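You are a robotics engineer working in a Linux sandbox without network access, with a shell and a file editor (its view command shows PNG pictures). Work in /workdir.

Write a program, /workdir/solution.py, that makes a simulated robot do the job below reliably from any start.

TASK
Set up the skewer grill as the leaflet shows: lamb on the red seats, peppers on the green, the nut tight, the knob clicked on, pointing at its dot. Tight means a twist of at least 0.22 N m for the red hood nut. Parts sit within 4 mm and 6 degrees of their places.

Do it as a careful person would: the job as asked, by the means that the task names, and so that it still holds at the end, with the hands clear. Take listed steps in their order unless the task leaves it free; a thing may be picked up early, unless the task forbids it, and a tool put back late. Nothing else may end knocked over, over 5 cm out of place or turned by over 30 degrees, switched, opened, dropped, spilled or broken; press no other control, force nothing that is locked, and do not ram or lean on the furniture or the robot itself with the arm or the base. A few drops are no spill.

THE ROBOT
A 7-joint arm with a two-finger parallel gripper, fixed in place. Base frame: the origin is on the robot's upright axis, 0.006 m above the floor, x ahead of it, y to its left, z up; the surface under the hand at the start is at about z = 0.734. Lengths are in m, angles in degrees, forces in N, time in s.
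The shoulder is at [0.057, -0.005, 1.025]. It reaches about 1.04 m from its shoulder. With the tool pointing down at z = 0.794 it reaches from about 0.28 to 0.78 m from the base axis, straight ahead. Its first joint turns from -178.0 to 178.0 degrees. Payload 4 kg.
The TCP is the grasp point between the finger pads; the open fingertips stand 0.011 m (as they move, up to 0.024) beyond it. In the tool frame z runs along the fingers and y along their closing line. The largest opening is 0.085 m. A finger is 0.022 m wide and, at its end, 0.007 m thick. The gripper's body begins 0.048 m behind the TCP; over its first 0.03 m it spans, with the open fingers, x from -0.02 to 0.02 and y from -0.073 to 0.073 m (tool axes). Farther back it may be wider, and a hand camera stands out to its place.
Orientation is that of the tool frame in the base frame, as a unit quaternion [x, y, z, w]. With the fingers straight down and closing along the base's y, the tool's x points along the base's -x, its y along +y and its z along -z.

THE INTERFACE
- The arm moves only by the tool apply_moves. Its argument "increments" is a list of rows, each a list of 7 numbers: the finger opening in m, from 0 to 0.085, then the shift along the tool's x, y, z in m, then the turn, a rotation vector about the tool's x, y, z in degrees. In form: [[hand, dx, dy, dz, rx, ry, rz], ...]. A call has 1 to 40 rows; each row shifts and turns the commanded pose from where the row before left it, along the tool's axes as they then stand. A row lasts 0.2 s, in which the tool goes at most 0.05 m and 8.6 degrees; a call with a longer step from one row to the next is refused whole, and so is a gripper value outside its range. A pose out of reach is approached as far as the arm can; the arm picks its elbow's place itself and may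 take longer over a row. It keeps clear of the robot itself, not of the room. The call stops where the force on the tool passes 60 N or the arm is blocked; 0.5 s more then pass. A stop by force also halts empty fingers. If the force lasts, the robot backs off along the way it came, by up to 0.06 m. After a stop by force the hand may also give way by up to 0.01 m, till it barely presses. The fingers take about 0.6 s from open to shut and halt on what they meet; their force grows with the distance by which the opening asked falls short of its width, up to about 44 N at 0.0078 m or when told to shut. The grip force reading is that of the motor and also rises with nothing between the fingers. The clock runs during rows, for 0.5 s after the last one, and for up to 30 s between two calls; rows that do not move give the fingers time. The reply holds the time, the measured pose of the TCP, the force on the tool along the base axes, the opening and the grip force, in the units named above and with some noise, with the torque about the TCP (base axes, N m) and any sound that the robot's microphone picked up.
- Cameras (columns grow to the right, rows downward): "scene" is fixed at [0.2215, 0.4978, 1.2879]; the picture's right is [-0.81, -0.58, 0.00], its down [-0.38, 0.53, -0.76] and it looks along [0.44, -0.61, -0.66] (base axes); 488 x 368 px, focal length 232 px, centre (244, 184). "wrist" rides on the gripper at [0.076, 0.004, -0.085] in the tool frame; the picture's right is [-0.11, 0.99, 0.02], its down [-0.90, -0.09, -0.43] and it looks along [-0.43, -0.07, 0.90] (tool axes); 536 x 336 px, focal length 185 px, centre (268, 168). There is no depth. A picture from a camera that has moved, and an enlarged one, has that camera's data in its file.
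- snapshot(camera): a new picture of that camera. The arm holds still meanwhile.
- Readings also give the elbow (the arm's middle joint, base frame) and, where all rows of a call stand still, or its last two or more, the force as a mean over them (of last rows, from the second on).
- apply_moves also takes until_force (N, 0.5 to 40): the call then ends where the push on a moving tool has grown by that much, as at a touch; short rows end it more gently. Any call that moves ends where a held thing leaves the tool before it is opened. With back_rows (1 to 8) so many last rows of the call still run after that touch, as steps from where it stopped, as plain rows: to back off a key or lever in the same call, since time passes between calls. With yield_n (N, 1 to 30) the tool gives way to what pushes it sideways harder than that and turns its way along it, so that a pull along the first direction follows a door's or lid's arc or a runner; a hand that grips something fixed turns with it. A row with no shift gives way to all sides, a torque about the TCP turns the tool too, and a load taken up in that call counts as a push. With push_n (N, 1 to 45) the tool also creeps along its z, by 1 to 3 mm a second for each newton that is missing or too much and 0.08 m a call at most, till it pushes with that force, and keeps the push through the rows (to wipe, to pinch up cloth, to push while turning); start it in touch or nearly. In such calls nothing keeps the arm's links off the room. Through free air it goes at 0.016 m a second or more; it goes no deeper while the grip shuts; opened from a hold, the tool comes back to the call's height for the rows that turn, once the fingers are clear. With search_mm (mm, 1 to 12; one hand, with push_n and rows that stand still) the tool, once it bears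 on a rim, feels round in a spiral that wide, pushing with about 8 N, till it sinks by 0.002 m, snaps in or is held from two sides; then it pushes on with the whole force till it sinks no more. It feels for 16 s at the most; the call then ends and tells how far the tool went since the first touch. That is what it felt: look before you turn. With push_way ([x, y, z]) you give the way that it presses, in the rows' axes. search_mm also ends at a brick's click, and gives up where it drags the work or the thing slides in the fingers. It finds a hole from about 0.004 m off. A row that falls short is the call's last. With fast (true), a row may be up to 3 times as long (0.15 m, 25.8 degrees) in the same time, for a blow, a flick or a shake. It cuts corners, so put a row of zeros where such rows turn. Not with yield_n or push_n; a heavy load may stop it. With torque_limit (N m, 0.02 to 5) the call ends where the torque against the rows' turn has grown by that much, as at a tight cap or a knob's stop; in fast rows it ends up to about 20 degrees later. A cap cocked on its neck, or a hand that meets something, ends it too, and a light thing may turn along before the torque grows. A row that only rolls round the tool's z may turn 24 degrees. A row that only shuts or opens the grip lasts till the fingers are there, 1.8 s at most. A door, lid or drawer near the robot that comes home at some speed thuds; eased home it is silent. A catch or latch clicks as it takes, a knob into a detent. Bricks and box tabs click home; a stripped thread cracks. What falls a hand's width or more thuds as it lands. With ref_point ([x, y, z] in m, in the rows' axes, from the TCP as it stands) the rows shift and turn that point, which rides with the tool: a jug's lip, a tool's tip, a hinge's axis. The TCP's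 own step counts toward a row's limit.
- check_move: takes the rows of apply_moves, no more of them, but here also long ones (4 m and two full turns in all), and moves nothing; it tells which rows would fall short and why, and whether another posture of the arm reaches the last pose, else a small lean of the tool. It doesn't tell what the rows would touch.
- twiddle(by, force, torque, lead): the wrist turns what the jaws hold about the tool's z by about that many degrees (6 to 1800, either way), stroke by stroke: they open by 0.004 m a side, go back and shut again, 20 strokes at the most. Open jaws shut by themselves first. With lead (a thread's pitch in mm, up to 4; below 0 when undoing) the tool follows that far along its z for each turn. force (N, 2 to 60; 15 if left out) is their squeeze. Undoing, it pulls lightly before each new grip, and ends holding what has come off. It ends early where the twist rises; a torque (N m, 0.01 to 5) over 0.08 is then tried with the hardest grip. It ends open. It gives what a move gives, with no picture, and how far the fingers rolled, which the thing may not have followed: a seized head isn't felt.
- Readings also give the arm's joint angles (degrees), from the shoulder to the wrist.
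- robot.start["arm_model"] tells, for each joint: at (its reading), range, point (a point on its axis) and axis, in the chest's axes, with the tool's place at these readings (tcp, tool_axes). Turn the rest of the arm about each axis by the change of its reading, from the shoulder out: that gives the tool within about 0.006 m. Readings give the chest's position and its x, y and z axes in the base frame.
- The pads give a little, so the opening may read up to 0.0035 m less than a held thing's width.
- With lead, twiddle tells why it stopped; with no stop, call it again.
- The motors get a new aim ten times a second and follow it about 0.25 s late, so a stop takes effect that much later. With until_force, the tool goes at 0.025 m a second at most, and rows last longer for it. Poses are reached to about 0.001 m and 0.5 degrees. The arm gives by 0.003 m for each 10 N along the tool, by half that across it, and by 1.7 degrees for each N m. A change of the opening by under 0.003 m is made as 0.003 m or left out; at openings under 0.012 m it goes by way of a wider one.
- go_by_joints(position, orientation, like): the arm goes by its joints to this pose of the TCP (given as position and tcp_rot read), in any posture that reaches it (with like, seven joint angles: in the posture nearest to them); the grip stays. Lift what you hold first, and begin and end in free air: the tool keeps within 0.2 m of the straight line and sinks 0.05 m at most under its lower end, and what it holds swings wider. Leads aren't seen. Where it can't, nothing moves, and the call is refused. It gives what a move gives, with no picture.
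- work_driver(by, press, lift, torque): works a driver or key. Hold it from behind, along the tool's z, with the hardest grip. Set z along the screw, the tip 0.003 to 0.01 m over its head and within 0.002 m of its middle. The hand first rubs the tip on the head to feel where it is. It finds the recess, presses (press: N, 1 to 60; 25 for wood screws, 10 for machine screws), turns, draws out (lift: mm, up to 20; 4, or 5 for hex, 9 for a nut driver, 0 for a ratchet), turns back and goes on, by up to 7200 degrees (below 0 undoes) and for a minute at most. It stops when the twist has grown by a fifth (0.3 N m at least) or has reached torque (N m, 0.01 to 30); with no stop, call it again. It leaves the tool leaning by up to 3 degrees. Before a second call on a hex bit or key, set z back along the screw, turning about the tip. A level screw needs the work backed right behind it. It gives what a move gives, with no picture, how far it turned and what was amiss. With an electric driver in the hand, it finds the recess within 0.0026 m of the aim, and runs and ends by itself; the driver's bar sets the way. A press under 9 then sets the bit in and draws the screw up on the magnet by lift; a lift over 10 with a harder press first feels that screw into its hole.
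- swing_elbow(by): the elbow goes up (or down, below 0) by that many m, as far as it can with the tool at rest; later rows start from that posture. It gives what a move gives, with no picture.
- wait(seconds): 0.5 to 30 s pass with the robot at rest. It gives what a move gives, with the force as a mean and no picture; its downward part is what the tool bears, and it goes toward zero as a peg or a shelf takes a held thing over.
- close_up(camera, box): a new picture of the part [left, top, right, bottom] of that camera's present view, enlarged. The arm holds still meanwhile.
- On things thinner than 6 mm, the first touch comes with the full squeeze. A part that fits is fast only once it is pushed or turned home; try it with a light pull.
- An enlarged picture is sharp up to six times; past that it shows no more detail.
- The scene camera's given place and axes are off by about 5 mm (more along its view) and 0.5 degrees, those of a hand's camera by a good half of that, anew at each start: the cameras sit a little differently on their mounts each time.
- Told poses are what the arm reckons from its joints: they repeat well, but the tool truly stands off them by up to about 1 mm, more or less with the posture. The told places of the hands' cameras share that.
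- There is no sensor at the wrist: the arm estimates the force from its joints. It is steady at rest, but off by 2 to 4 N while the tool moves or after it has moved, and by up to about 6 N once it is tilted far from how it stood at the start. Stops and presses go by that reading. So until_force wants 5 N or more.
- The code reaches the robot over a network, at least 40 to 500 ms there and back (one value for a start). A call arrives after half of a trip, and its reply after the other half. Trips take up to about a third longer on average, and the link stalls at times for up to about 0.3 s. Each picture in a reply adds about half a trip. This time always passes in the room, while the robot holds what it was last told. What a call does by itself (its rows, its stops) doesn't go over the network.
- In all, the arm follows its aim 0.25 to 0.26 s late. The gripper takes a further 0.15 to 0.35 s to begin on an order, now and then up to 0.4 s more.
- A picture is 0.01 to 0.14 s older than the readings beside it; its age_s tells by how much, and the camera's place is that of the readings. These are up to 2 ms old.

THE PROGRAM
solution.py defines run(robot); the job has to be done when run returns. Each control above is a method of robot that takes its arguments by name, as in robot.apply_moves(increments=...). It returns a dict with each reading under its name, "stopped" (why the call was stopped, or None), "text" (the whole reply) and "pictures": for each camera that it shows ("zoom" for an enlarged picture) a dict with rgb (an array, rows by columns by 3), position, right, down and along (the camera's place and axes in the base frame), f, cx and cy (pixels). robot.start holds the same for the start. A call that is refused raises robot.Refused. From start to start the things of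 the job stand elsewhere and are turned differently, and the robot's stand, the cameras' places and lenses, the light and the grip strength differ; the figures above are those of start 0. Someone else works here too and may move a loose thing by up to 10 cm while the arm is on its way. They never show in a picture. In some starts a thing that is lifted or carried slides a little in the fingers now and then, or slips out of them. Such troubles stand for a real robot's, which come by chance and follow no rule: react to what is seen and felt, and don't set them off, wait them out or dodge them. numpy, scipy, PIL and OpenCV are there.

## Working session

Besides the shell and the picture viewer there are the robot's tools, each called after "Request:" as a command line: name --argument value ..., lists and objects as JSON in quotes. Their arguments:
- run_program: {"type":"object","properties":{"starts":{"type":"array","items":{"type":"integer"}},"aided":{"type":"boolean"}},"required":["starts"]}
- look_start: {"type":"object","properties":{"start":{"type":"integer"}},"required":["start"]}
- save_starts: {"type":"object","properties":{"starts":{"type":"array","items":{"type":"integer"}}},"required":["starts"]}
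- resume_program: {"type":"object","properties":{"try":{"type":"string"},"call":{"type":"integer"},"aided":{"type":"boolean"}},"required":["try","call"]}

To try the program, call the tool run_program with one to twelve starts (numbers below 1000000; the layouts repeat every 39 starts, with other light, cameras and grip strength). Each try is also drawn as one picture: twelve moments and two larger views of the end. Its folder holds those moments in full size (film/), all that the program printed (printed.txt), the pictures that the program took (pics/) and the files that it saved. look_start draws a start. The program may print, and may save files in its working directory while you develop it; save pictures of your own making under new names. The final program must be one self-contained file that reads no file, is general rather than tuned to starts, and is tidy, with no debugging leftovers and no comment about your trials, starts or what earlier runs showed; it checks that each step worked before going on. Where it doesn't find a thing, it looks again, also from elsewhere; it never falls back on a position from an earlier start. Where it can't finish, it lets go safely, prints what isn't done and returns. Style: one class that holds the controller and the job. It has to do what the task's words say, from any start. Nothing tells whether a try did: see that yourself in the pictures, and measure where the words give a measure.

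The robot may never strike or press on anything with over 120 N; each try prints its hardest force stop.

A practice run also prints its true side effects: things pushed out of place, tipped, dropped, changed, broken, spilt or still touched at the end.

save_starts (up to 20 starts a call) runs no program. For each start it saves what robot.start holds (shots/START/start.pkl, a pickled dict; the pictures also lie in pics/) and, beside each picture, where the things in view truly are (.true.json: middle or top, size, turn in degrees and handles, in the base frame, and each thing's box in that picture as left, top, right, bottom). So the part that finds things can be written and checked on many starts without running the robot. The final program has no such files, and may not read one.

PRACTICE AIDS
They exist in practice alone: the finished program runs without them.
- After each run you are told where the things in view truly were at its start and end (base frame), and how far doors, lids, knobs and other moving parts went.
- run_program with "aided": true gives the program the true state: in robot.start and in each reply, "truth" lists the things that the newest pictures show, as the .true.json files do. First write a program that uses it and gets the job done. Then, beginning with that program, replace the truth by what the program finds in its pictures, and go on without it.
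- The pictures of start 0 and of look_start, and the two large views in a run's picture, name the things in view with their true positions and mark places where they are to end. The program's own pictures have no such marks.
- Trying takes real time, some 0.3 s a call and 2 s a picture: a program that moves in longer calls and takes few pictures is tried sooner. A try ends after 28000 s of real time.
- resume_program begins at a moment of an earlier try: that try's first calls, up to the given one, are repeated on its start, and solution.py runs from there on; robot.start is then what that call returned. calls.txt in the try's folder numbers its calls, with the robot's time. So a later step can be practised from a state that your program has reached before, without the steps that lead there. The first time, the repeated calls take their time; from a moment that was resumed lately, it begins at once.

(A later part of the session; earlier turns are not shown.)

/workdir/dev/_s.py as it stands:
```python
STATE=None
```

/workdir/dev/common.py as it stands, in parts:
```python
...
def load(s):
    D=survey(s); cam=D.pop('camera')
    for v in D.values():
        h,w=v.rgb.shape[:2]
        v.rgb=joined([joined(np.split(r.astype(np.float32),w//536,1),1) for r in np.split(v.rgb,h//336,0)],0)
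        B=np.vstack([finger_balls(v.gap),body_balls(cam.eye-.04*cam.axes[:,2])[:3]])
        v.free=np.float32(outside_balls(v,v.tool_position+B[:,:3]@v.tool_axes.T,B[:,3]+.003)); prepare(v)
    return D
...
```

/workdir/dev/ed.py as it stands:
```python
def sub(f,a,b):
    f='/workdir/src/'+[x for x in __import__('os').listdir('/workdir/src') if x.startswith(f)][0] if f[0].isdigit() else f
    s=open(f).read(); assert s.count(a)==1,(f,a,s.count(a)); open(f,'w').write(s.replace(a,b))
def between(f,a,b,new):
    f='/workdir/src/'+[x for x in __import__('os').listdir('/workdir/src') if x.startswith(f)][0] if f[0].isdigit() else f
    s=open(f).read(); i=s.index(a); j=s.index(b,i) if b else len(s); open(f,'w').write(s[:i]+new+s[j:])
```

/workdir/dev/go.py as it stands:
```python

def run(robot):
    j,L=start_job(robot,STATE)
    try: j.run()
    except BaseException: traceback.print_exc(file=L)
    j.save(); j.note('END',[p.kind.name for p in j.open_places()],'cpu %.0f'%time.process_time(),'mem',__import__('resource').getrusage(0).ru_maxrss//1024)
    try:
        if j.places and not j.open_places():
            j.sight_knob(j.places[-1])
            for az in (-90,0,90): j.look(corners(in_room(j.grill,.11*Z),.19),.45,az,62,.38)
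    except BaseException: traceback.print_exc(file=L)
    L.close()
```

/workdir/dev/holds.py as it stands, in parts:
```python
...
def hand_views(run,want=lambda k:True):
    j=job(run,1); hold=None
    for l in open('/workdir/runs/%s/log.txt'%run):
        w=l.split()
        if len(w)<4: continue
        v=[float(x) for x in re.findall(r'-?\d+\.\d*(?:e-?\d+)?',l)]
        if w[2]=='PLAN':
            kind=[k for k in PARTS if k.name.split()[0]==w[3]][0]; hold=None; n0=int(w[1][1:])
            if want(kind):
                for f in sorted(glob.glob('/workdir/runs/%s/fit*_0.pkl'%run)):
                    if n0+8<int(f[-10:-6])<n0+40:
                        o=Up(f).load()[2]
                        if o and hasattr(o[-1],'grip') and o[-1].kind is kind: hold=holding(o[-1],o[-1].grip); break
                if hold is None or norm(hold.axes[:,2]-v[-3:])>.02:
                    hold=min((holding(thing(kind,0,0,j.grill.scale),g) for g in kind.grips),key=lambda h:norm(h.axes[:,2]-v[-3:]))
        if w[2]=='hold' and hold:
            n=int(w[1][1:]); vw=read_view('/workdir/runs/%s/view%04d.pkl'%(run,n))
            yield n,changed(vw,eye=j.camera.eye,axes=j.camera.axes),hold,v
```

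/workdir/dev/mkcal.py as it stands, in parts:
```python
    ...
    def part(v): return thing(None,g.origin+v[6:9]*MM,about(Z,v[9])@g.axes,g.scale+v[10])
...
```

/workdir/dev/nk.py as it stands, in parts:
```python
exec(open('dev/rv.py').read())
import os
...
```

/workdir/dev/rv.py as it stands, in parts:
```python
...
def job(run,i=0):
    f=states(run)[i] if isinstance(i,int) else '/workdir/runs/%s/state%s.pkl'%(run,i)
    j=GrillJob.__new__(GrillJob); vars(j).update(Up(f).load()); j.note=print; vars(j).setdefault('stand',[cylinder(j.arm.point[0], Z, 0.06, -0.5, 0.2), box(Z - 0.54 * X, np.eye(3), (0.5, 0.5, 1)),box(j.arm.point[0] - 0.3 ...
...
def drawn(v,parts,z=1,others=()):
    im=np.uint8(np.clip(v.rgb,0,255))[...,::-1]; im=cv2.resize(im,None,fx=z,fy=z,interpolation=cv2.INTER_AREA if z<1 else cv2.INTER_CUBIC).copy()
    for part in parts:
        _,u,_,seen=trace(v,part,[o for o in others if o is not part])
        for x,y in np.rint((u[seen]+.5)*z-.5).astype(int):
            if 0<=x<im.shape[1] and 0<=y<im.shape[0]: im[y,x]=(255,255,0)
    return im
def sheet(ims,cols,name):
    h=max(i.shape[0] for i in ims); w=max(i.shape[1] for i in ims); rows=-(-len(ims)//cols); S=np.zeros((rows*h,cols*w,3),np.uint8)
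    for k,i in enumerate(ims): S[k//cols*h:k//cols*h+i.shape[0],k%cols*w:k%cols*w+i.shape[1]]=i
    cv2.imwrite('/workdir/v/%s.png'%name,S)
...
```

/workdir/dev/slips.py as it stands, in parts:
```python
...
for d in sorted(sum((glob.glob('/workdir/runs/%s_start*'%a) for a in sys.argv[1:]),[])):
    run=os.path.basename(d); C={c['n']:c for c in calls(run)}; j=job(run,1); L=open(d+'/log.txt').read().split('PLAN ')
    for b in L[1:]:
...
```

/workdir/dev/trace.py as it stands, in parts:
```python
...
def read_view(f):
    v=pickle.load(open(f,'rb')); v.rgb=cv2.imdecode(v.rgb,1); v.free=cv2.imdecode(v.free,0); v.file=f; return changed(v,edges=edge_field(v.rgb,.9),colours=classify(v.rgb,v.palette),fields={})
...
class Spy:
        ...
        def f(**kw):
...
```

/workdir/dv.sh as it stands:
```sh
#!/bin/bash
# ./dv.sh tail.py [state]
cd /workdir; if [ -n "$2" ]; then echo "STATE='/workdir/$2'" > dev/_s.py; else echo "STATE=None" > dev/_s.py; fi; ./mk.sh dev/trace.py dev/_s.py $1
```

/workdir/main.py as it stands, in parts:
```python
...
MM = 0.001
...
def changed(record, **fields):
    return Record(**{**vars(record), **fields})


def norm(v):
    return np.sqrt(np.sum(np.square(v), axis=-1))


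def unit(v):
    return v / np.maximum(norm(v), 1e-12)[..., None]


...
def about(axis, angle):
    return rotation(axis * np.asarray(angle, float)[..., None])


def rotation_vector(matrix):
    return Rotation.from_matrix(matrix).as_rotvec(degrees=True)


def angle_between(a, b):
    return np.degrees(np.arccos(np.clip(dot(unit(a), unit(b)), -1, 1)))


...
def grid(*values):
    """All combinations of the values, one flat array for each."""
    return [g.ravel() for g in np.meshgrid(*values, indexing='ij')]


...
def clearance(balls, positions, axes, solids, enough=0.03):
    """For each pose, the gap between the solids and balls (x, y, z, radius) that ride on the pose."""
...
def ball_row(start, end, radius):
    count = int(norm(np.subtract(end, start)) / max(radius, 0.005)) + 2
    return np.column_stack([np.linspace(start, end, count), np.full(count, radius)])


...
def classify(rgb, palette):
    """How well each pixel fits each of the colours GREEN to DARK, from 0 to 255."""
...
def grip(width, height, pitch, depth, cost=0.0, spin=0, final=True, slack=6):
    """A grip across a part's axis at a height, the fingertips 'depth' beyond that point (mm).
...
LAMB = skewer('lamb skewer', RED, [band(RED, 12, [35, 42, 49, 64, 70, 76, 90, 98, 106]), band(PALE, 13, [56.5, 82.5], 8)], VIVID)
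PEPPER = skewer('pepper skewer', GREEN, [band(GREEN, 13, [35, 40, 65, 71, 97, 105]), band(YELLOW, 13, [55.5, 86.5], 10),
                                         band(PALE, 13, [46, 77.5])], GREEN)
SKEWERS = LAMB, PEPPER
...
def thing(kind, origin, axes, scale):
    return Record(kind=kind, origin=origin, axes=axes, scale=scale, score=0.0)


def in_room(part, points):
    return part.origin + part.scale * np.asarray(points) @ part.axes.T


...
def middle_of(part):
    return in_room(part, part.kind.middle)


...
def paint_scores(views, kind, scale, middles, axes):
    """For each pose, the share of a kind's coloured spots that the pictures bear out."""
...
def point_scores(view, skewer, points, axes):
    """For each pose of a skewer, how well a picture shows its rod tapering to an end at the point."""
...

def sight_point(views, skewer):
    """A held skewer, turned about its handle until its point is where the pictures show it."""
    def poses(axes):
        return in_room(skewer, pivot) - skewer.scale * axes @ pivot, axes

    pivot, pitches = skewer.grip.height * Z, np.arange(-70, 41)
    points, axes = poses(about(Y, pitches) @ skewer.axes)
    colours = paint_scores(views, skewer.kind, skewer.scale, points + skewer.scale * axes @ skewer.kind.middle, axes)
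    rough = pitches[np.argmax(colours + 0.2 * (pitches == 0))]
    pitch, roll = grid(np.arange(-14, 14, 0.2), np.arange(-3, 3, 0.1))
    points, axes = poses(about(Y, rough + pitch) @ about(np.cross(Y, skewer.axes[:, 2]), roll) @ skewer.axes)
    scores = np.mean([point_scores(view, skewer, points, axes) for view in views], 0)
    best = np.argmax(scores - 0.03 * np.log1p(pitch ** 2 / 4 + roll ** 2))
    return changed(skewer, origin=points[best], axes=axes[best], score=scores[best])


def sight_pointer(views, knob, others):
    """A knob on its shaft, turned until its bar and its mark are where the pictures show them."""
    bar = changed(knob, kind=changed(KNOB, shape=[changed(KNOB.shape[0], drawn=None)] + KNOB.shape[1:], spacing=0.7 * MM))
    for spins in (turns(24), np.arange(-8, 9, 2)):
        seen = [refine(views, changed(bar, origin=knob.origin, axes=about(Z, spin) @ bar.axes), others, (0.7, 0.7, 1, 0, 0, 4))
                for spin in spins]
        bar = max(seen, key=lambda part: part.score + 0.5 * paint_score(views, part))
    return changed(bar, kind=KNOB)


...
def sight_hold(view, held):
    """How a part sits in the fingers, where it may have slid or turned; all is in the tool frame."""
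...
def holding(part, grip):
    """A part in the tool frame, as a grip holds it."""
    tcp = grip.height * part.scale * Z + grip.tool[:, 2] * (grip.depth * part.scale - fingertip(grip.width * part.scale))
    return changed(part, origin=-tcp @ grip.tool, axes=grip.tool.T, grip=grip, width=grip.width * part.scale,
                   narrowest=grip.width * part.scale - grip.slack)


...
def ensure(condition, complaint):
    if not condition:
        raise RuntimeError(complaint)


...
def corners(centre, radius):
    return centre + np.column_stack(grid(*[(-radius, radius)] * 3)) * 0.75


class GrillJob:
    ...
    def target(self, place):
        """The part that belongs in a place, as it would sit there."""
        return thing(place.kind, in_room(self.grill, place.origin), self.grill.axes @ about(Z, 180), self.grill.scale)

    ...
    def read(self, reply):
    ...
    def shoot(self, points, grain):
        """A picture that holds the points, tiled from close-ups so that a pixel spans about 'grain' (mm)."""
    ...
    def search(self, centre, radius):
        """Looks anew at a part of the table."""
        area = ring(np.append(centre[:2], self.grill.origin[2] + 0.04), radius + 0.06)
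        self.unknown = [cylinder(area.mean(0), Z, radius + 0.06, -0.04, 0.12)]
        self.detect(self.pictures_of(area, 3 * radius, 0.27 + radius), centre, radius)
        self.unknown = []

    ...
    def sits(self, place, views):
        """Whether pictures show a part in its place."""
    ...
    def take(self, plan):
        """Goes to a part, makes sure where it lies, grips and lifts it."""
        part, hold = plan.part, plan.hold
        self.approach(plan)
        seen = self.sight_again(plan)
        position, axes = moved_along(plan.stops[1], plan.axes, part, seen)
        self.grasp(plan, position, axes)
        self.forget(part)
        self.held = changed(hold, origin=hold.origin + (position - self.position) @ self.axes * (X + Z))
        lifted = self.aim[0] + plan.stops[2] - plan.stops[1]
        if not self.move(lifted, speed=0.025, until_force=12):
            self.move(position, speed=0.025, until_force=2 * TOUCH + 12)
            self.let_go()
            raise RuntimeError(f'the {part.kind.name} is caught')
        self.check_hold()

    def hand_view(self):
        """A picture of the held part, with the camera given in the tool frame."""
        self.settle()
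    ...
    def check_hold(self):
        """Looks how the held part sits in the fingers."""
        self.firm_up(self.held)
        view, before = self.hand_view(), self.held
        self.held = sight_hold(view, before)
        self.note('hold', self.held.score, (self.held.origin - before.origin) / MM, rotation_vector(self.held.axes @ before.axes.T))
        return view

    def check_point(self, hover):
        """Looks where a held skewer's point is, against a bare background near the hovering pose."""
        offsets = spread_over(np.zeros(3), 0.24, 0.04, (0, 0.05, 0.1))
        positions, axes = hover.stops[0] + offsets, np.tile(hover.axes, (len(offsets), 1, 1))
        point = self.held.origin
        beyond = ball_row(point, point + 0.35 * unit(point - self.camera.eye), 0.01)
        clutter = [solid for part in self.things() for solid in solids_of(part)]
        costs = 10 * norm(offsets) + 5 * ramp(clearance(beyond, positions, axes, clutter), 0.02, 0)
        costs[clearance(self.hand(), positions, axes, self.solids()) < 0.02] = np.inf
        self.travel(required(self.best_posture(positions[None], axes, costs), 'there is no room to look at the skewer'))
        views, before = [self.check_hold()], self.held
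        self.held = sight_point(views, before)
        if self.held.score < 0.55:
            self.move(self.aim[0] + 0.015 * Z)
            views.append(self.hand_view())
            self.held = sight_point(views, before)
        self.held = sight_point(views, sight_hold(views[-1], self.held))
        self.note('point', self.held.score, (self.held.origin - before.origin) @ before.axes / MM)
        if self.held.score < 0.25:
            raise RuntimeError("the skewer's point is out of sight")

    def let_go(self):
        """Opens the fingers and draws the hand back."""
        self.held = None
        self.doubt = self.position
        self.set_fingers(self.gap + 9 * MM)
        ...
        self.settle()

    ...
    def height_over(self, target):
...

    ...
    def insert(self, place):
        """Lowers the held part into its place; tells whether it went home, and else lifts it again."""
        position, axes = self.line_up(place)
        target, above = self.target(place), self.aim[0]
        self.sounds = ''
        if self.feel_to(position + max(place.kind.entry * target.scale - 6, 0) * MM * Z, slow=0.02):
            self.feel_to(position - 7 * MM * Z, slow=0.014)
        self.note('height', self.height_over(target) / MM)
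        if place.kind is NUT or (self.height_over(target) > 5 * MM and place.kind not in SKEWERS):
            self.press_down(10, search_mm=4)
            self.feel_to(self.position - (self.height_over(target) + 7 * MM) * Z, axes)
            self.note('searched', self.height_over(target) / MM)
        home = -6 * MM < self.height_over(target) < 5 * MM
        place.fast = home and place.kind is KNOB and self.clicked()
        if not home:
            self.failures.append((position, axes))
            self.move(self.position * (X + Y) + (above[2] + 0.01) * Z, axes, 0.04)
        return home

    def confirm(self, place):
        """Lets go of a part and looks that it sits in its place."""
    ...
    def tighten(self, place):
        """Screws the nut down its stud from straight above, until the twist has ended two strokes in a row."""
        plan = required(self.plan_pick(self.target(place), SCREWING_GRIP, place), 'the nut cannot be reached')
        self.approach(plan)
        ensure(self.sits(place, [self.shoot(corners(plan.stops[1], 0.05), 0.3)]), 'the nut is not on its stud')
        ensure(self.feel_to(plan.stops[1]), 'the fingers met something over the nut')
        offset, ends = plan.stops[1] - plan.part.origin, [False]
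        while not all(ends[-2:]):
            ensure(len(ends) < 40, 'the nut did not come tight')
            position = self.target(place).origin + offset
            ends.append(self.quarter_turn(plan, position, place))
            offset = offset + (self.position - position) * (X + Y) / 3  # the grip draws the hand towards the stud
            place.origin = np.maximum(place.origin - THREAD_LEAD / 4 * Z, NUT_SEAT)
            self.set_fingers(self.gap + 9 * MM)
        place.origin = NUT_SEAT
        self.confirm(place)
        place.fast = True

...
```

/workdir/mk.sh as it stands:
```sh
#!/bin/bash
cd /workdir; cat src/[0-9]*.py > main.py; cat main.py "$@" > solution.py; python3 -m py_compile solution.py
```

```bash
cd /workdir && cat > dev/pts.py <<'E'
exec(open('dev/rv.py').read())
import re,os
def cases(runs):
    for run in runs:
        j=None; plan=None
        for line in open('runs/%s/log.txt'%run):
            m=re.search(r'#(\d+) PLAN (lamb|pepper) skewer .*\[([^\]]*)\]\s*$',line)
            if m: plan=m; holds=[]; continue
            if not plan: continue
            m=re.search(r'#(\d+) hold ',line)
            if m: holds.append(int(m[1]))
            m=re.search(r'#(\d+) point (\S+) \[([^\]]*)\]',line)
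            if m:
                try: j=j or job(run,'%04d'%int(plan[1]))
                except Exception as e: break
                kind=LAMB if plan[2]=='lamb' else PEPPER; z=np.array(plan[3].split(),float)
                gs=[g for g in kind.grips if g.final and norm(g.tool.T[:,2]-z)<.02]
                ns=sorted({holds[-1],int(m[1])}); shift=np.array(m[3].split(),float)
                if gs and all(os.path.exists('runs/%s/view%04d.pkl'%(run,n)) for n in ns):
                    vs=[changed(read_view('runs/%s/view%04d.pkl'%(run,n)),eye=j.camera.eye,axes=j.camera.axes) for n in ns]
                    vs=[changed(v,colours=classify(v.rgb,j.palette)) for v in vs]
                    hs=[sight_hold(vs[0],holding(thing(kind,0*Z,np.eye(3),j.grill.scale),g)) for g in gs]
                    yield run,ns,vs,max(hs,key=lambda h:h.score),-np.degrees(np.arctan2(shift[0],127*j.grill.scale-shift[2])),float(m[2])
                plan=None
RUNS=[os.path.basename(r) for r in sorted(glob.glob('runs/02[1-9]_*')+glob.glob('runs/03[03]_*')) if os.path.exists(r+'/log.txt')]
E
cat > /tmp/a.py <<'E'
exec(open('dev/pts.py').read())
out=[]
for run,ns,vs,h,true,score in cases(RUNS):
    pivot,pitches=h.grip.height*Z,np.arange(-90,61)
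    axes=about(Y,pitches)@h.axes; points=in_room(h,pivot)-h.scale*axes@pivot
    col=paint_scores(vs,h.kind,h.scale,points+h.scale*axes@h.kind.middle,axes)
    a,b=(points+h.scale*axes@(z*Z)-vs[0].eye for z in (.031,.110))
    out.append((run,ns,h.kind.name,true,score,col,angle_between(unit(a),unit(b))))
pickle.dump(out,open('/tmp/pts.pkl','wb')); print(len(out))
E
time python /tmp/a.py 2>&1 | tail -5
```

```text
274
real	2m58.299s
user	3m0.301s
sys	0m4.768s
```

```bash
cd /workdir && cat > /tmp/b.py <<'E'
import pickle,numpy as np,cv2
out=pickle.load(open('/tmp/pts.pkl','rb')); P=np.arange(-90,61)
def ev(name,f):
    errs=[]
    for run,ns,k,true,score,col,ang in out:
        s=f(col,ang); s=np.where((P>=-70)&(P<=40),s,-9); errs.append(P[s.argmax()]-true)
    errs=np.array(errs); print(name,np.percentile(errs,[0,2,50,98,100]).round(0),[(o[0][4:],o[1][0],o[2][:3],round(o[3]),round(e)) for o,e in zip(out,errs) if abs(e)>11][:8])
ev('old',lambda c,a:c+.2*(P==0)); ev('plain',lambda c,a:c)
for b in (.1,.2,.3,.4):
    ev('len%g'%b,lambda c,a:(c-b)*a); ev('sqrt%g'%b,lambda c,a:(c-b)*np.sqrt(a))
print([(o[0],o[1][0],round(o[3])) for o in out if abs(o[3])>7])
im=np.full((600,1240,3),255,np.uint8)
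for i,k in enumerate(('lamb','pepp')):
  for run,ns,kk,true,score,col,ang in out:
    if kk[:4]==k:
        c=(0,0,255) if abs(true)>15 else (200,200,200)
        if abs(true)<=15: cv2.polylines(im,[np.int32(np.c_[(P+90)*4+620*i,590-col*600])],0,c)
  for run,ns,kk,true,score,col,ang in out:
    if kk[:4]==k and abs(true)>15: cv2.polylines(im,[np.int32(np.c_[(P+90)*4+620*i,590-col*600])],0,(0,0,255)); cv2.putText(im,'%s %d'%(run[9:],true),(int(col.argmax()*4+620*i),int(585-col.max()*600)),0,.5,(0,0,0))
  cv2.line(im,(360+620*i,0),(360+620*i,600),(0,0,0))
for y in (.2,.4,.6,.8): cv2.line(im,(0,int(590-y*600)),(1240,int(590-y*600)),(255,200,150))
cv2.imwrite('v/a.png',im)
E
python /tmp/b.py
```

```text
old [-61.  -9.  -1.   4.  22.] [('start53', 526, 'lam', -5, -61), ('start71', 491, 'lam', -87, 22)]
plain [-73. -68.  -8.  -4.  22.] [('start17', 567, 'lam', 3, -72), ('start35', 487, 'lam', 4, -36), ('start35', 749, 'lam', 4, -35), ('start8', 425, 'lam', 2, -65), ('start9', 363, 'lam', 1, -64), ('start9', 433, 'lam', 3, -61), ('start9', 505, 'lam', 2, -68), ('start40', 299, 'lam', 1, -66)]
len0.1 [-10.  -9.  -4.  42. 126.] [('start17', 340, 'lam', 2, 36), ('start17', 378, 'pep', 1, 37), ('start17', 412, 'lam', 3, 36), ('start17', 567, 'lam', 3, 37), ('start35', 336, 'lam', 4, 33), ('start35', 373, 'pep', 4, 35), ('start35', 487, 'lam', 4, 34), ('start35', 749, 'lam', 4, 32)]
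sqrt0.1 [-13. -11.  -7.  -3.  73.] [('start35', 487, 'lam', 4, -12), ('start67', 381, 'lam', 3, -11), ('start22', 545, 'pep', 3, -11), ('start116', 555, 'pep', 6, -13), ('start43', 592, 'lam', 0, -11), ('start58', 633, 'lam', -42, 73), ('start71', 491, 'lam', -87, 56)]
len0.2 [-12. -10.  -6.  40. 126.] [('start17', 340, 'lam', 2, 36), ('start17', 567, 'lam', 3, 37), ('start35', 336, 'lam', 4, 33), ('start35', 487, 'lam', 4, 33), ('start40', 605, 'lam', 1, 39), ('start50', 967, 'lam', 3, 21), ('start59', 297, 'lam', 1, 33), ('start63', 458, 'lam', -2, 36)]
sqrt0.2 [-13. -11.  -7.  -3.  56.] [('start35', 487, 'lam', 4, -12), ('start50', 733, 'lam', 1, -13), ('start67', 381, 'lam', 3, -11), ('start22', 545, 'pep', 3, -11), ('start116', 555, 'pep', 6, -13), ('start41', 368, 'lam', 1, -13), ('start43', 592, 'lam', 0, -11), ('start58', 633, 'lam', -42, 28)]
len0.3 [-13. -10.  -6.  -2. 111.] [('start17', 340, 'lam', 2, 36), ('start35', 487, 'lam', 4, -12), ('start40', 605, 'lam', 1, 39), ('start67', 381, 'lam', 3, -11), ('start76', 308, 'lam', 0, 39), ('start116', 555, 'pep', 6, -13), ('start43', 592, 'lam', 0, -11), ('start58', 633, 'lam', -42, 73)]
sqrt0.3 [-32. -12.  -7.  -3.  56.] [('start35', 487, 'lam', 4, -12), ('start40', 605, 'lam', 1, -32), ('start50', 733, 'lam', 1, -13), ('start59', 539, 'lam', -2, -11), ('start67', 381, 'lam', 3, -11), ('start22', 545, 'pep', 3, -11), ('start116', 555, 'pep', 6, -13), ('start41', 368, 'lam', 1, -13)]
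len0.4 [-13. -11.  -7.  -3.  56.] [('start35', 487, 'lam', 4, -12), ('start67', 381, 'lam', 3, -11), ('start22', 545, 'pep', 3, -11), ('start116', 555, 'pep', 6, -13), ('start43', 592, 'lam', 0, -11), ('start58', 633, 'lam', -42, 28), ('start71', 491, 'lam', -87, 56)]
sqrt0.4 [-33. -25.  -7.  -4.  56.] [('start35', 487, 'lam', 4, -12), ('start9', 363, 'lam', 1, -28), ('start40', 605, 'lam', 1, -33), ('start50', 733, 'lam', 1, -13), ('start50', 967, 'lam', 3, -11), ('start59', 539, 'lam', -2, -11), ('start67', 381, 'lam', 3, -11), ('start22', 545, 'pep', 3, -11)]
[('021_start9', 538, 7), ('029_start58', 633, -42), ('033_start71', 491, -87), ('033_start71', 811, -26), ('033_start75', 500, -34)]
```

View /workdir/v/a.png

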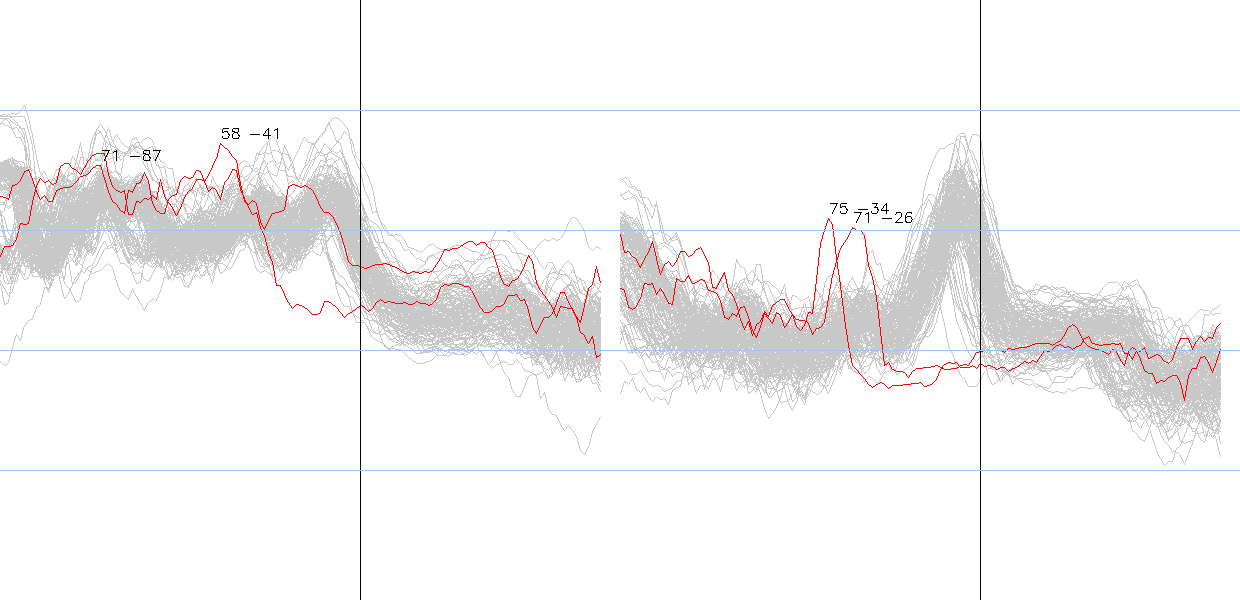

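```bash
cd /workdir && cat > /tmp/b.py <<'E'
import pickle,numpy as np,cv2
from scipy import ndimage
out=pickle.load(open('/tmp/pts.pkl','rb')); P=np.arange(-90,61)
fix={('029_start58',633):-8,('033_start71',491):-25}
def ev(name,f):
    errs=[];marg=[]
    for run,ns,k,true,score,col,ang in out:
        true=fix.get((run,ns[0]),true)
        s=f(col,ang); s=np.where((P>=-70)&(P<=40),s,-9); errs.append(P[s.argmax()]-true); marg.append(s[abs(P-true)>12].max()/s[abs(P-true)<=8].max())
    errs=np.array(errs); print(name,np.percentile(errs,[0,2,50,98,100]).round(0),np.percentile(marg,[50,90,98,100]).round(2),[(o[0][4:],o[1][0],o[2][:3],round(o[3]),round(e)) for o,e in zip(out,errs) if abs(e)>7][:5])
for sg in (3,4,6,8):
    ev('edge%d'%sg,lambda c,a:-ndimage.gaussian_filter1d(c,sg,order=1))
    ev('env%d'%sg,lambda c,a:-ndimage.gaussian_filter1d(np.maximum.accumulate(c[::-1])[::-1],sg,order=1))
    ev('edge*sqrt%d'%sg,lambda c,a:-ndimage.gaussian_filter1d(c,sg,order=1)*np.sqrt(a))
    ev('env*sqrt%d'%sg,lambda c,a:-ndimage.gaussian_filter1d(np.maximum.accumulate(c[::-1])[::-1],sg,order=1)*np.sqrt(a))
print(out[0][-1][::10].round())
E
python /tmp/b.py
```

```text
edge3 [-64.  -6.  -1.   3.   4.] [0.52 0.72 0.9  1.15] [('start50', 967, 'lam', 3, -29), ('start116', 555, 'pep', 6, -9), ('start54', 536, 'lam', 2, -64), ('start58', 633, 'lam', -42, -21), ('start68', 463, 'lam', -1, -59)]
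env3 [-9. -5. -1.  2.  3.] [0.29 0.49 0.6  0.98] [('start116', 555, 'pep', 6, -9)]
edge*sqrt3 [-9. -4. -1.  3.  4.] [0.49 0.69 0.85 0.98] [('start116', 555, 'pep', 6, -9)]
env*sqrt3 [-9. -5. -1.  2.  3.] [0.34 0.57 0.71 0.85] [('start116', 555, 'pep', 6, -9)]
edge4 [-64.  -4.  -0.   3.   4.] [0.49 0.65 0.83 1.04] [('start116', 555, 'pep', 6, -8), ('start54', 536, 'lam', 2, -64)]
env4 [-9. -5. -1.  2.  3.] [0.3  0.48 0.62 0.87] [('start116', 555, 'pep', 6, -9)]
edge*sqrt4 [-8. -4. -0.  3.  4.] [0.48 0.64 0.78 0.97] [('start116', 555, 'pep', 6, -8)]
env*sqrt4 [-9. -5. -1.  2.  3.] [0.34 0.56 0.7  0.8 ] [('start116', 555, 'pep', 6, -9)]
edge6 [-7. -3.  1.  4.  5.] [0.48 0.65 0.78 0.99] [('start116', 555, 'pep', 6, -7)]
env6 [-9. -5. -1.  2.  3.] [0.35 0.52 0.66 0.9 ] [('start116', 555, 'pep', 6, -9)]
edge*sqrt6 [-7. -3.  1.  5. 39.] [0.49 0.7  0.82 1.1 ] [('start50', 967, 'lam', 3, 29), ('start116', 555, 'pep', 6, -7), ('start52', 308, 'pep', 1, 39)]
env*sqrt6 [-8. -5. -1.  2.  4.] [0.39 0.59 0.73 0.92] [('start116', 555, 'pep', 6, -8)]
edge8 [-6. -2.  2.  5. 39.] [0.54 0.73 0.87 1.13] [('start50', 967, 'lam', 3, 29), ('start52', 308, 'pep', 1, 39)]
env8 [-8. -5. -1.  2.  3.] [0.47 0.6  0.71 0.93] [('start116', 555, 'pep', 6, -8)]
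edge*sqrt8 [-5. -2.  2.  6. 39.] [0.56 0.81 0.98 1.25] [('start50', 697, 'pep', 2, 38), ('start50', 967, 'lam', 3, 29), ('start52', 308, 'pep', 1, 39), ('start52', 514, 'pep', -4, 33), ('start62', 656, 'pep', 2, 33)]
env*sqrt8 [-8. -5. -1.  2.  4.] [0.48 0.64 0.73 0.99] [('start116', 555, 'pep', 6, -8)]
[ 1.  2.  5.  8. 12. 15. 18. 22. 25. 29. 33. 36. 40. 44. 47. 48.]
```

```bash
cd /workdir && python - <<'E'
exec(open('dev/ed.py').read())
sub('45',"""    rough = pitches[np.argmax(colours + 0.2 * (pitches == 0))]
""","""    # Any foreshortened pose lies on the food's colours; they fall off just past the true one.
    rough = pitches[ndimage.gaussian_filter1d(np.maximum.accumulate(colours), 4, order=1).argmax()]
    rough *= abs(rough) > 6
""")
sub('45',"np.arange(-70, 41)","np.arange(50, -75, -1)")
E
./mk.sh; cat > /tmp/a.py <<'E'
exec(open('dev/pts.py').read())
ims=[]; n=0
for run,ns,vs,h,true,score in cases(RUNS[int(sys.argv[1])::2]):
    s=sight_point(vs,h); s=sight_point(vs,sight_hold(vs[-1],s)); p=rotation_vector(s.axes@h.axes.T)[1]; n+=1
    if abs(p-true)>2.5 or abs(p)>7 or s.score<.4:
        print(run,ns,round(true,1),score,round(p,1),round(s.score,2)); v=vs[-1]; ims.append(drawn(v,[s],min(420/v.rgb.shape[1],500/v.rgb.shape[0])))
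sheet(ims[-8:],4,'p'+sys.argv[1]); print(n)
E
python /tmp/a.py 0 > /tmp/o0 2>&1 & python /tmp/a.py 1 > /tmp/o1 2>&1; wait; cat /tmp/o0 /tmp/o1
```

```text
021_start9 [363] 1.3 0.65 -1.2 0.67
027_start116 [555, 559] 6.2 0.2 -14.4 0.31
027_start45 [378, 382] 0.7 0.31 1.2 0.31
027_start45 [503, 507] -1.4 0.28 -1.8 0.28
028_start49 [559] 1.1 0.79 4.0 0.77
029_start58 [633, 637] -41.8 0.18 83.2 0.18
147
028_start46 [338] 1.0 0.71 4.6 0.71
028_start46 [448] 3.6 0.73 0.6 0.74
033_start71 [491, 495] -87.0 0.53 -24.0 0.46
033_start71 [811, 815] -26.1 0.76 -24.4 0.77
033_start75 [500, 504] -34.4 0.55 -33.0 0.54
127
```

```bash
cd /workdir && python - <<'E'
import cv2,numpy as np
a,b=cv2.imread('v/p0.png'),cv2.imread('v/p1.png'); w=max(a.shape[1],b.shape[1])
f=lambda i:np.pad(i,((0,0),(0,w-i.shape[1]),(0,0)))
cv2.imwrite('v/a.png',f(a)); print(a.shape,b.shape)
E
./lg -a 545 570 027_start116 | cut -c1-120; ./lg -a 615 640 029_start58 | cut -c1-120; ./lg -a 550 575 028_start49| cut -c1-120; ./lg -a 330 352 028_start46| cut -c1-120
```

```text
(1000, 1596, 3) (1000, 1596, 3)
== 027_start116 2042/1713 refused 0
#549 hold 0.76 [-0.144 0.119 0.862] [-0. -0. 0.]
#555 hold 0.72 [-0.174 -0.156 0.097] [0. -0. -0.]
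#559 point 0.2 [-13.4 -7.6 0.6]
#559 MISHAP the's point is out of sight
REFUSED 560 go_by_joints it found no way there; nothing moved [51. 24. 0. 130. 42. -17. -53.]
REFUSED 561 go_by_joints it found no way there; nothing moved [51. 24. 0. 130. 42. -17. -53.]
== 029_start58 2374/1744 refused 0
#619 pregrasp 0.68 0.53 [-0.07 0.007 -0.276]
#627 hold 0.74 [1.3 0.4 0.8] [0. 0. -0.]
#633 hold 0.79 [0.778 0.177 -0.647] [0. -0. -0.]
#637 point 0.18 [84.1 1.2 32.9]
#637 MISHAP the's point is out of sight
call 643 apply_moves {'stopped': 'touch'} F [-1.8, -2.9, 1.8]
== 028_start49 1920/1472 refused 0
#554 hold 0.74 [-1.7 1. 1.6] [-0. -0. 0.]
#559 hold 0.67 [-0.702 -0.012 0.56] [-0. -0. 0.]
#559 point 0.79 [-2.3 -1.3 -1.3]
#564 hold 0.65 [-1. 0.1 1.7] [-0. -0. 0.]
#565 grill 0.57 550 [-0.329 -0.371 -0.]
call 570 apply_moves {'stopped': 'touch'} F [0.2, -2.9, -0.7]
#570 height 0.0
#573 after
== 028_start46 1801/1252 refused 0
#332 hold 0.64 [-0.531 0.766 0.463] [-0. -0. 0.]
REFUSED 332 go_by_joints it found no way there; nothing moved [59. 46. 0. 32. 49. 112. 82.]
#338 hold 0.56 [-0.559 0.279 0.561] [-0. -0. 0.]
#338 point 0.71 [-2.1 -1.2 -1.3]
#342 hold 0.53 [-0.389 0.11 0.662] [-0. -0. 0.]
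#343 grill 0.57 876 [1.2 -0.1 0.]
call 348 apply_moves {'stopped': 'touch'} F [1.0, 1.6, 0.5]
#348 height 0.27
#351 after
```

View /workdir/v/a.png

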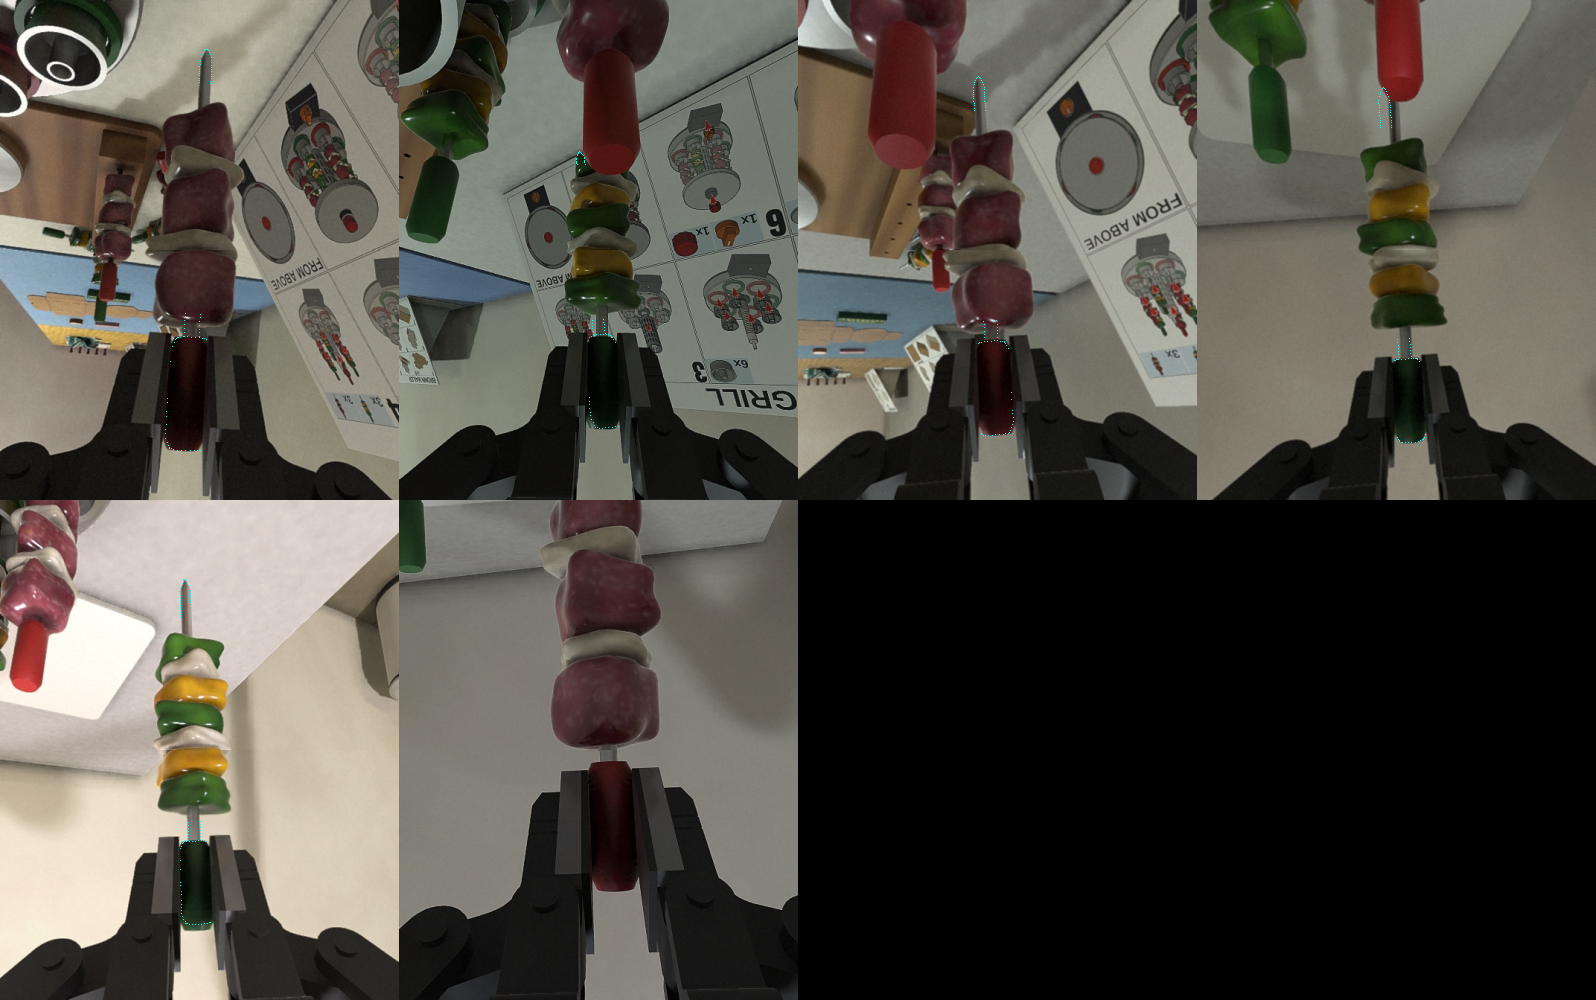

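```bash
cd /workdir && python - <<'E'
exec(open('dev/ed.py').read())
between('45',"def sight_point(","def sight_pointer(",'''def swung(skewer, turn):
    """The point and axes of a held skewer after turns about its grip."""
    pivot, axes = skewer.grip.height * Z, turn @ skewer.axes
    return in_room(skewer, pivot) - skewer.scale * axes @ pivot, axes


def sight_swing(views, skewer):
    """A held skewer as it has roughly swung in the fingers.

    Every foreshortened pose lies on the colours of the food; they fall off just past the true one.
    """
    pitches = np.arange(50, -75, -1)
    points, axes = swung(skewer, about(Y, pitches))
    colours = paint_scores(views, skewer.kind, skewer.scale, points + skewer.scale * axes @ skewer.kind.middle, axes)
    best = ndimage.gaussian_filter1d(np.maximum.accumulate(colours), 4, order=1).argmax()
    return changed(skewer, origin=points[best], axes=axes[best]) if abs(pitches[best]) > 6 else skewer


def sight_point(views, skewer):
    """A held skewer, turned about its handle until its point is where the pictures show it."""
    skewer = sight_swing(views, skewer)
    pitch, roll = grid(np.arange(-14, 14, 0.2), np.arange(-3, 3, 0.1))
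    points, axes = swung(skewer, about(Y, pitch) @ about(np.cross(Y, skewer.axes[:, 2]), roll))
    scores = np.mean([point_scores(view, skewer, points, axes) for view in views], 0)
    best = np.argmax(scores - 0.03 * np.log1p(pitch ** 2 / 4 + roll ** 2))
    return changed(skewer, origin=points[best], axes=axes[best], score=scores[best])


''')
sub('70',"""        beyond = ball_row(point, point + 0.35 * unit(point - self.camera.eye), 0.01)
""","""        sight = ball_row(self.camera.eye, point + 0.35 * unit(point - self.camera.eye), 0.01)
""")
sub('70',"clearance(beyond, positions","clearance(sight, positions")
E
./mk.sh; sed 's/ns=sorted({holds\[-1\],int(m\[1\])})/ns=holds[:1]/' dev/pts.py > /tmp/pts1.py; cat > /tmp/a.py <<'E'
exec(open('/tmp/pts1.py').read())
n=0
for run,ns,vs,h,true,score in cases(RUNS[int(sys.argv[1])::2]):
    s=sight_swing(vs,h); p=rotation_vector(s.axes@h.axes.T)[1]; n+=1
    if abs(p-true)>8 or abs(p)>7: print(run[4:],ns,round(true),round(p),end=' | ')
print(n)
E
python /tmp/a.py 0 > /tmp/o0 2>&1 & python /tmp/a.py 1 > /tmp/o1 2>&1; wait; cat /tmp/o0 /tmp/o1
```

```text
start17 [335] 2 -19 | start63 [452] -2 -7 | start49 [381] 2 42 | start58 [627] -42 0 | 147
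start8 [650] -4 -8 | start40 [597] 1 44 | start22 [332] 1 39 | start46 [332] 1 42 | start69 [333] 1 9 | start71 [485] -87 -24 | start71 [805] -26 -21 | start75 [494] -34 -35 | 127
```

```bash
cd /workdir && for n in 722 723 726 727 731 734 735 739 787 791 794 795; do ./tx 033_start69 $n $n | sed -E 's/.*time_s/t/' | cut -c1-170; done; ./lg -a 712 725 033_start70 | cut -c1-150;  ./lg 033_start70 | tail -12 | cut -c1-150; for r in 69 73 75 56; do grep -h "sits nut" runs/033_start$r/log.txt | cut -d' ' -f2- | tr '\n' '|'; echo; done
```

```text
t: 1224.1 position: [0.5427, 0.1357, 0.9834] force: [1.0, 0.9, 1.5] torque: [-0.14, 0.13, -0.01] gap: 0.0333 force: 51.1 
t: 1228.5 position: [0.5426, 0.1357, 0.9831] force: [1.6, 0.6, 3.0] torque: [-0.06, 0.17, 0.02] gap: 0.0333 force: 50.9 
t: 1234.9 position: [0.5429, 0.1356, 0.9826] force: [0.4, -0.5, 0.8] torque: [-0.06, 0.08, -0.14] gap: 0.0333 force: 51.2 
t: 1238.2 position: [0.5429, 0.1355, 0.9824] force: [0.1, 0.0, 1.0] torque: [0.01, -0.02, 0.15] gap: 0.0333 force: 50.4 stopped in row 8: the torque grew by the amount as
t: 1246.3 position: [0.5429, 0.1359, 0.9818] force: [0.9, -0.9, 0.4] torque: [-0.09, 0.11, -0.01] gap: 0.0333 force: 50.5 
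t: 1252.3 position: [0.543, 0.1356, 0.9822] force: [-0.2, -0.3, 0.5] torque: [-0.07, -0.06, -0.13] gap: 0.0333 force: 50.3 
t: 1255.7 position: [0.543, 0.1354, 0.982] force: [-0.9, 1.5, -0.3] torque: [-0.13, 0.04, 0.02] gap: 0.0333 force: 50.6 stopped in row 8: the torque grew by the amount as
t: 1264.6 position: [0.5429, 0.1354, 0.9817] force: [0.2, 1.0, -0.3] torque: [-0.23, 0.06, -0.07] gap: 0.0323 force: 50.4 
t: 1381.2 position: [0.543, 0.1355, 0.9785] force: [0.1, 0.0, 3.2] torque: [-0.13, 0.0, -0.04] gap: 0.0323 force: 51.1 
t: 1390.6 position: [0.5428, 0.1355, 0.978] force: [-0.1, 1.2, 2.1] torque: [-0.21, 0.13, -0.3] gap: 0.0323 force: 50.9 stopped in row 12: the torque grew by the amount a
t: 1396.4 position: [0.5431, 0.1356, 0.9777] force: [0.9, 0.3, 0.0] torque: [0.32, -0.08, 0.09] gap: 0.0328 force: 50.2 
t: 1397.5 position: [0.5432, 0.1356, 0.9777] force: [1.3, 0.0, 0.3] torque: [0.17, 0.05, 0.09] gap: 0.0328 force: 51.2 stopped in row 2: the torque grew by the amount ask
== 033_start70 1922/1443 refused 0
#713 height -0.41
call 714 apply_moves {'the tool went since the first touch': [0.0023, 0.002, 0.0004]} F [-8.1, -8.8, 11.5]
call 715 apply_moves {'stopped': 'touch'} F [-2.6, -1.8, 0.7]
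#715 searched -0.8
#719 sits nut 0.8 [0.054 -0.216 -0.417] 1.07
#722 sits nut 0.8 [0.294 -0.128 -0.19] 1.37
call 815 apply_moves {'stopped': 'stopped in row 6: the torque grew by the amount asked; the commanded pose is now the measured one'} F [0.0, -0.2, 0.
call 819 apply_moves {'stopped': 'stopped in row 3: the torque grew by the amount asked; the commanded pose is now the measured one'} F [1.2, 0.4, 0.2
  ok: +l lam@475 lam@511 pep@549 pep@590 hoo@653 nut@690
call 714 {'went': [0.0023, 0.002, 0.0004]} F [-8.1, -8.8, 11.5]
#715 searched -0.8
call 815 {'row 6: the torque grew by the amount asked'} F [0.0, -0.2, 0.3]
call 819 {'row 3: the torque grew by the amount asked'} F [1.2, 0.4, 0.2]
  ok: kno@824
#836 hold 0.77 [0.9 -0.3 1.6] [-0.4 4. 2.1]
#866 pointer 0.71 [-0.125 -0.068 -0.09] -7.12
#891 pointer 0.77 [-0.556 0.204 0.232] 0.33
#899 top [0.052 0.464 -0.211] 4.12 [-0.53 0. -0.848]
#933 END [] cpu 331 mem 759
#947 pointer 0.71 [-0.336 0.138 -0.916] 0.99
#690 sits nut 0.78 [ 0.582 -0.585 -0.543] 1.03|#694 sits nut 0.8 [ 0.469 -0.709 -0.267] 1.51|#800 sits nut 0.77 [ 0.993 -0.413  0.496] 1.23|#879 sits nut 0.76 [ 0.384 -0.159  0.055] 0.88|
#758 sits nut 0.82 [ 0.033 -0.007 -0.571] 0.66|#761 sits nut 0.85 [ 0.34   0.172 -0.171] 0.62|#863 sits nut 0.76 [ 0.164  0.748 -0.138] 1.36|#942 sits nut 0.77 [ 0.211 -0.103  0.111] 0.76|
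#615 sits nut 0.65 [ 0.181 -0.825  0.147] 1.54|#619 sits nut 0.75 [-0.033 -0.393 -0.127] 1.47|#733 sits nut 0.67 [ 0.482 -0.994 -0.032] 1.68|#814 sits nut 0.7 [-0.193 -0.633 -0.471] 1.59|
#734 sits nut 0.73 [ 0.2 -0.2  1.2] 1.05|#738 sits nut 0.8 [0.  0.2 1.3] 1.55|#864 sits nut 0.74 [0.123 0.161 0.376] 0.9|#975 sits nut 0.74 [ 0.595 -0.506  0.123] 1.34|
```

```bash
cd /workdir && python - <<'E'
exec(open('dev/ed.py').read())
sub('70',"""            raise RuntimeError(f'the {part.kind.name} is caught')
        self.check_hold()
""","""            raise RuntimeError(f'the {part.kind.name} is caught')
        view = self.check_hold()
        if part.kind in SKEWERS and hold.grip.final:  # its point may have stayed down
            self.held = min(self.held, sight_swing([view], self.held), key=lambda held: self.axes[2] @ held.origin)
""")
sub('70',"has ended two strokes in a row","has ended three strokes in a row")
sub('70',"while not all(ends[-2:]):","while not all(ends[-3:]):")
sub('70',"ensure(len(ends) < 40,","ensure(len(ends) < 45,")
sub('70','''        self.let_go()
        place.done = True
        view = self.shoot(corners(middle_of(self.target(place)), 0.04 + place.kind.size), 0.4)
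        ensure(self.sits(place, [view]), f'the {place.kind.name} does not seem to sit in its place')
''','''        self.sounds = ''
        self.let_go()
        place.done = True
        view = self.shoot(corners(middle_of(self.target(place)), 0.04 + place.kind.size), 0.4)
        ensure(self.sits(place, [view]) and 'thud' not in self.sounds,
               f'the {place.kind.name} does not seem to sit in its place')
''')
sub('70','''        home = -6 * MM < self.height_over(target) < 5 * MM
''','''        height = self.height_over(target)
        home = -6 * MM < height < 5 * MM
''')
sub('70','''axes, 0.04)
        return home
''','''axes, 0.04)
            ensure(height > 0, f'the {place.kind.name} missed its place')
        return home
''')
E
grep -h -B2 -A2 "thud" runs/02[4-9]*/log.txt runs/03*/log.txt | grep -c "thud"; grep -B1 "heard': 'thud" runs/02[4-9]*/log.txt runs/03*/log.txt | grep after | cut -c1-100;  grep -h -A1 "heard': 'thud" runs/02[4-9]*/log.txt runs/03*/log.txt | grep -E "after|sits" | cut -c1-100; ./lg -a 790 858 033_start71 | cut -c1-150
```

```text
6
runs/033_start71/log.txt-1105/861 #544 after
1110/866 #549 sits lamb skewer 0.47 [ 0.255 -0.216  0.594] 5.31
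== 033_start71 3079/3320 refused 0
#790 sits lamb 0.67 [-0.461 0.13 0.534] 1.49
#790 PLAN pepper [0.495 -0.12 0.77] 11.15 [-0. -0.064 0.044] [-0.857 0. -0.515]
#796 pregrasp 0.72 0.8 [-0.349 0.015 -0.411]
call 799 apply_moves {'stopped': 'touch'} F [-0.5, 2.7, 1.0]
#805 hold 0.67 [-0.5 0.5 1.2] [-0. 0. 0.]
#811 hold 0.6 [0.845 0.184 0.07] [-0. 0. 0.]
#815 point 0.76 [54. -2.3 11.6]
#821 hold 0.75 [-0.9 0. 1.3] [-0. 0. 0.]
#822 grill 0.38 565 [0.506 0.181 0.]
call 826 apply_moves {'stopped': 'touch'} F [1.2, -0.9, 1.0]
#826 height 11.79
REFUSED 828 go_by_joints it found no way there; nothing moved [15. 45. 0. 53. -29. 101. -59.]
#834 hold 0.8 [-0.3 -0.2 1.6] [-0. 0. 0.]
#838 point 0.58 [-11.4 1. -0.1]
#843 hold 0.73 [-0.538 -0.174 0.831] [-0. -0. 0.]
#844 grill 0.35 187 [-1.2 -0.3 0.]
call 849 apply_moves {'stopped': 'touch'} F [-0.2, 2.1, 0.7]
#849 height 2.95
#852 after
#857 sits pepper 0.48 [0.4 0.4 1.3] 3.21
#857 MISHAP no pepper can be gripped
```

```bash
cd /workdir && for f in runs/02[0-9]*/log.txt runs/03*/log.txt; do awk -v f=$f '/pregrasp/{split($1,a,"/"); t=a[2]; n=substr($2,2)} /MISHAP.*slipped/{split($1,a,"/"); printf "%s %s +%ds +%d | ", substr(f,6,12), $5, a[2]-t, substr($2,2)-n}' $f; done; echo; grep -h MISHAP runs/02[4-9]*/log.txt runs/03*/log.txt | cut -d' ' -f4- | sort | uniq -c | sort -rn; ./dv.sh dev/go.py
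```

```text
021_start8/l lamb +12s +7 | 021_start8/l lamb +14s +8 | 022_start40/ lamb +15s +8 | 022_start63/ pepper +19s +10 | 022_start76/ lamb +10s +5 | 022_start76/ pepper +16s +9 | 024_start31/ hood +12s +5 | 024_start77/ pepper +11s +5 | 024_start77/ pepper +11s +5 | 027_start60/ lamb +10s +7 | 028_start41/ cup +18s +8 | 028_start41/ pepper +13s +7 | 029_start53/ pepper +10s +5 | 029_start57/ guard +11s +5 | 029_start57/ lamb +12s +5 | 029_start58/ hood +13s +11 | 030_start56/ cup +10s +5 | 030_start56/ hood +17s +11 | 030_start62/ pepper +10s +5 | 030_start66/ pepper +10s +5 | 030_start66/ hood +11s +5 | 030_start68/ pepper +16s +9 | 030_start68/ knob +24s +9 | 033_start56/ cup +11s +5 | 033_start56/ cup +17s +8 | 033_start70/ cup +16s +8 | 033_start70/ lamb +9s +5 | 033_start71/ guard +16s +9 | 
     10 the knob was not gripped
     10 the arm has no free way
      7 the pepper skewer slipped out of the fingers
      6 things near the knob are not where they were
      6 no pepper skewer can be gripped
      6 no cup can be gripped
      5 the cup slipped out of the fingers
      4 the pepper skewer is not where it was
      4 the lamb skewer is not where it was
      4 the hood slipped out of the fingers
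      4 the cup was not gripped
      4 the cup is not where it was
      3 the nut does not seem to sit in its place
      3 the lamb skewer slipped out of the fingers
      2 the skewer's point is out of sight
      2 the nut was not gripped
      2 the nut is not between the fingers
      2 the knob cannot be fitted as it is held
      2 the guard slipped out of the fingers
      1 things near the pepper skewer are not where they were
      1 things near the hood are not where they were
      1 the nut is not where it was
      1 the nut did not go home
      1 the knob slipped out of the fingers
      1 the knob is not where it was
      1 the knob did not click on
      1 the hood is not where it was
      1 the guard was not gripped
```

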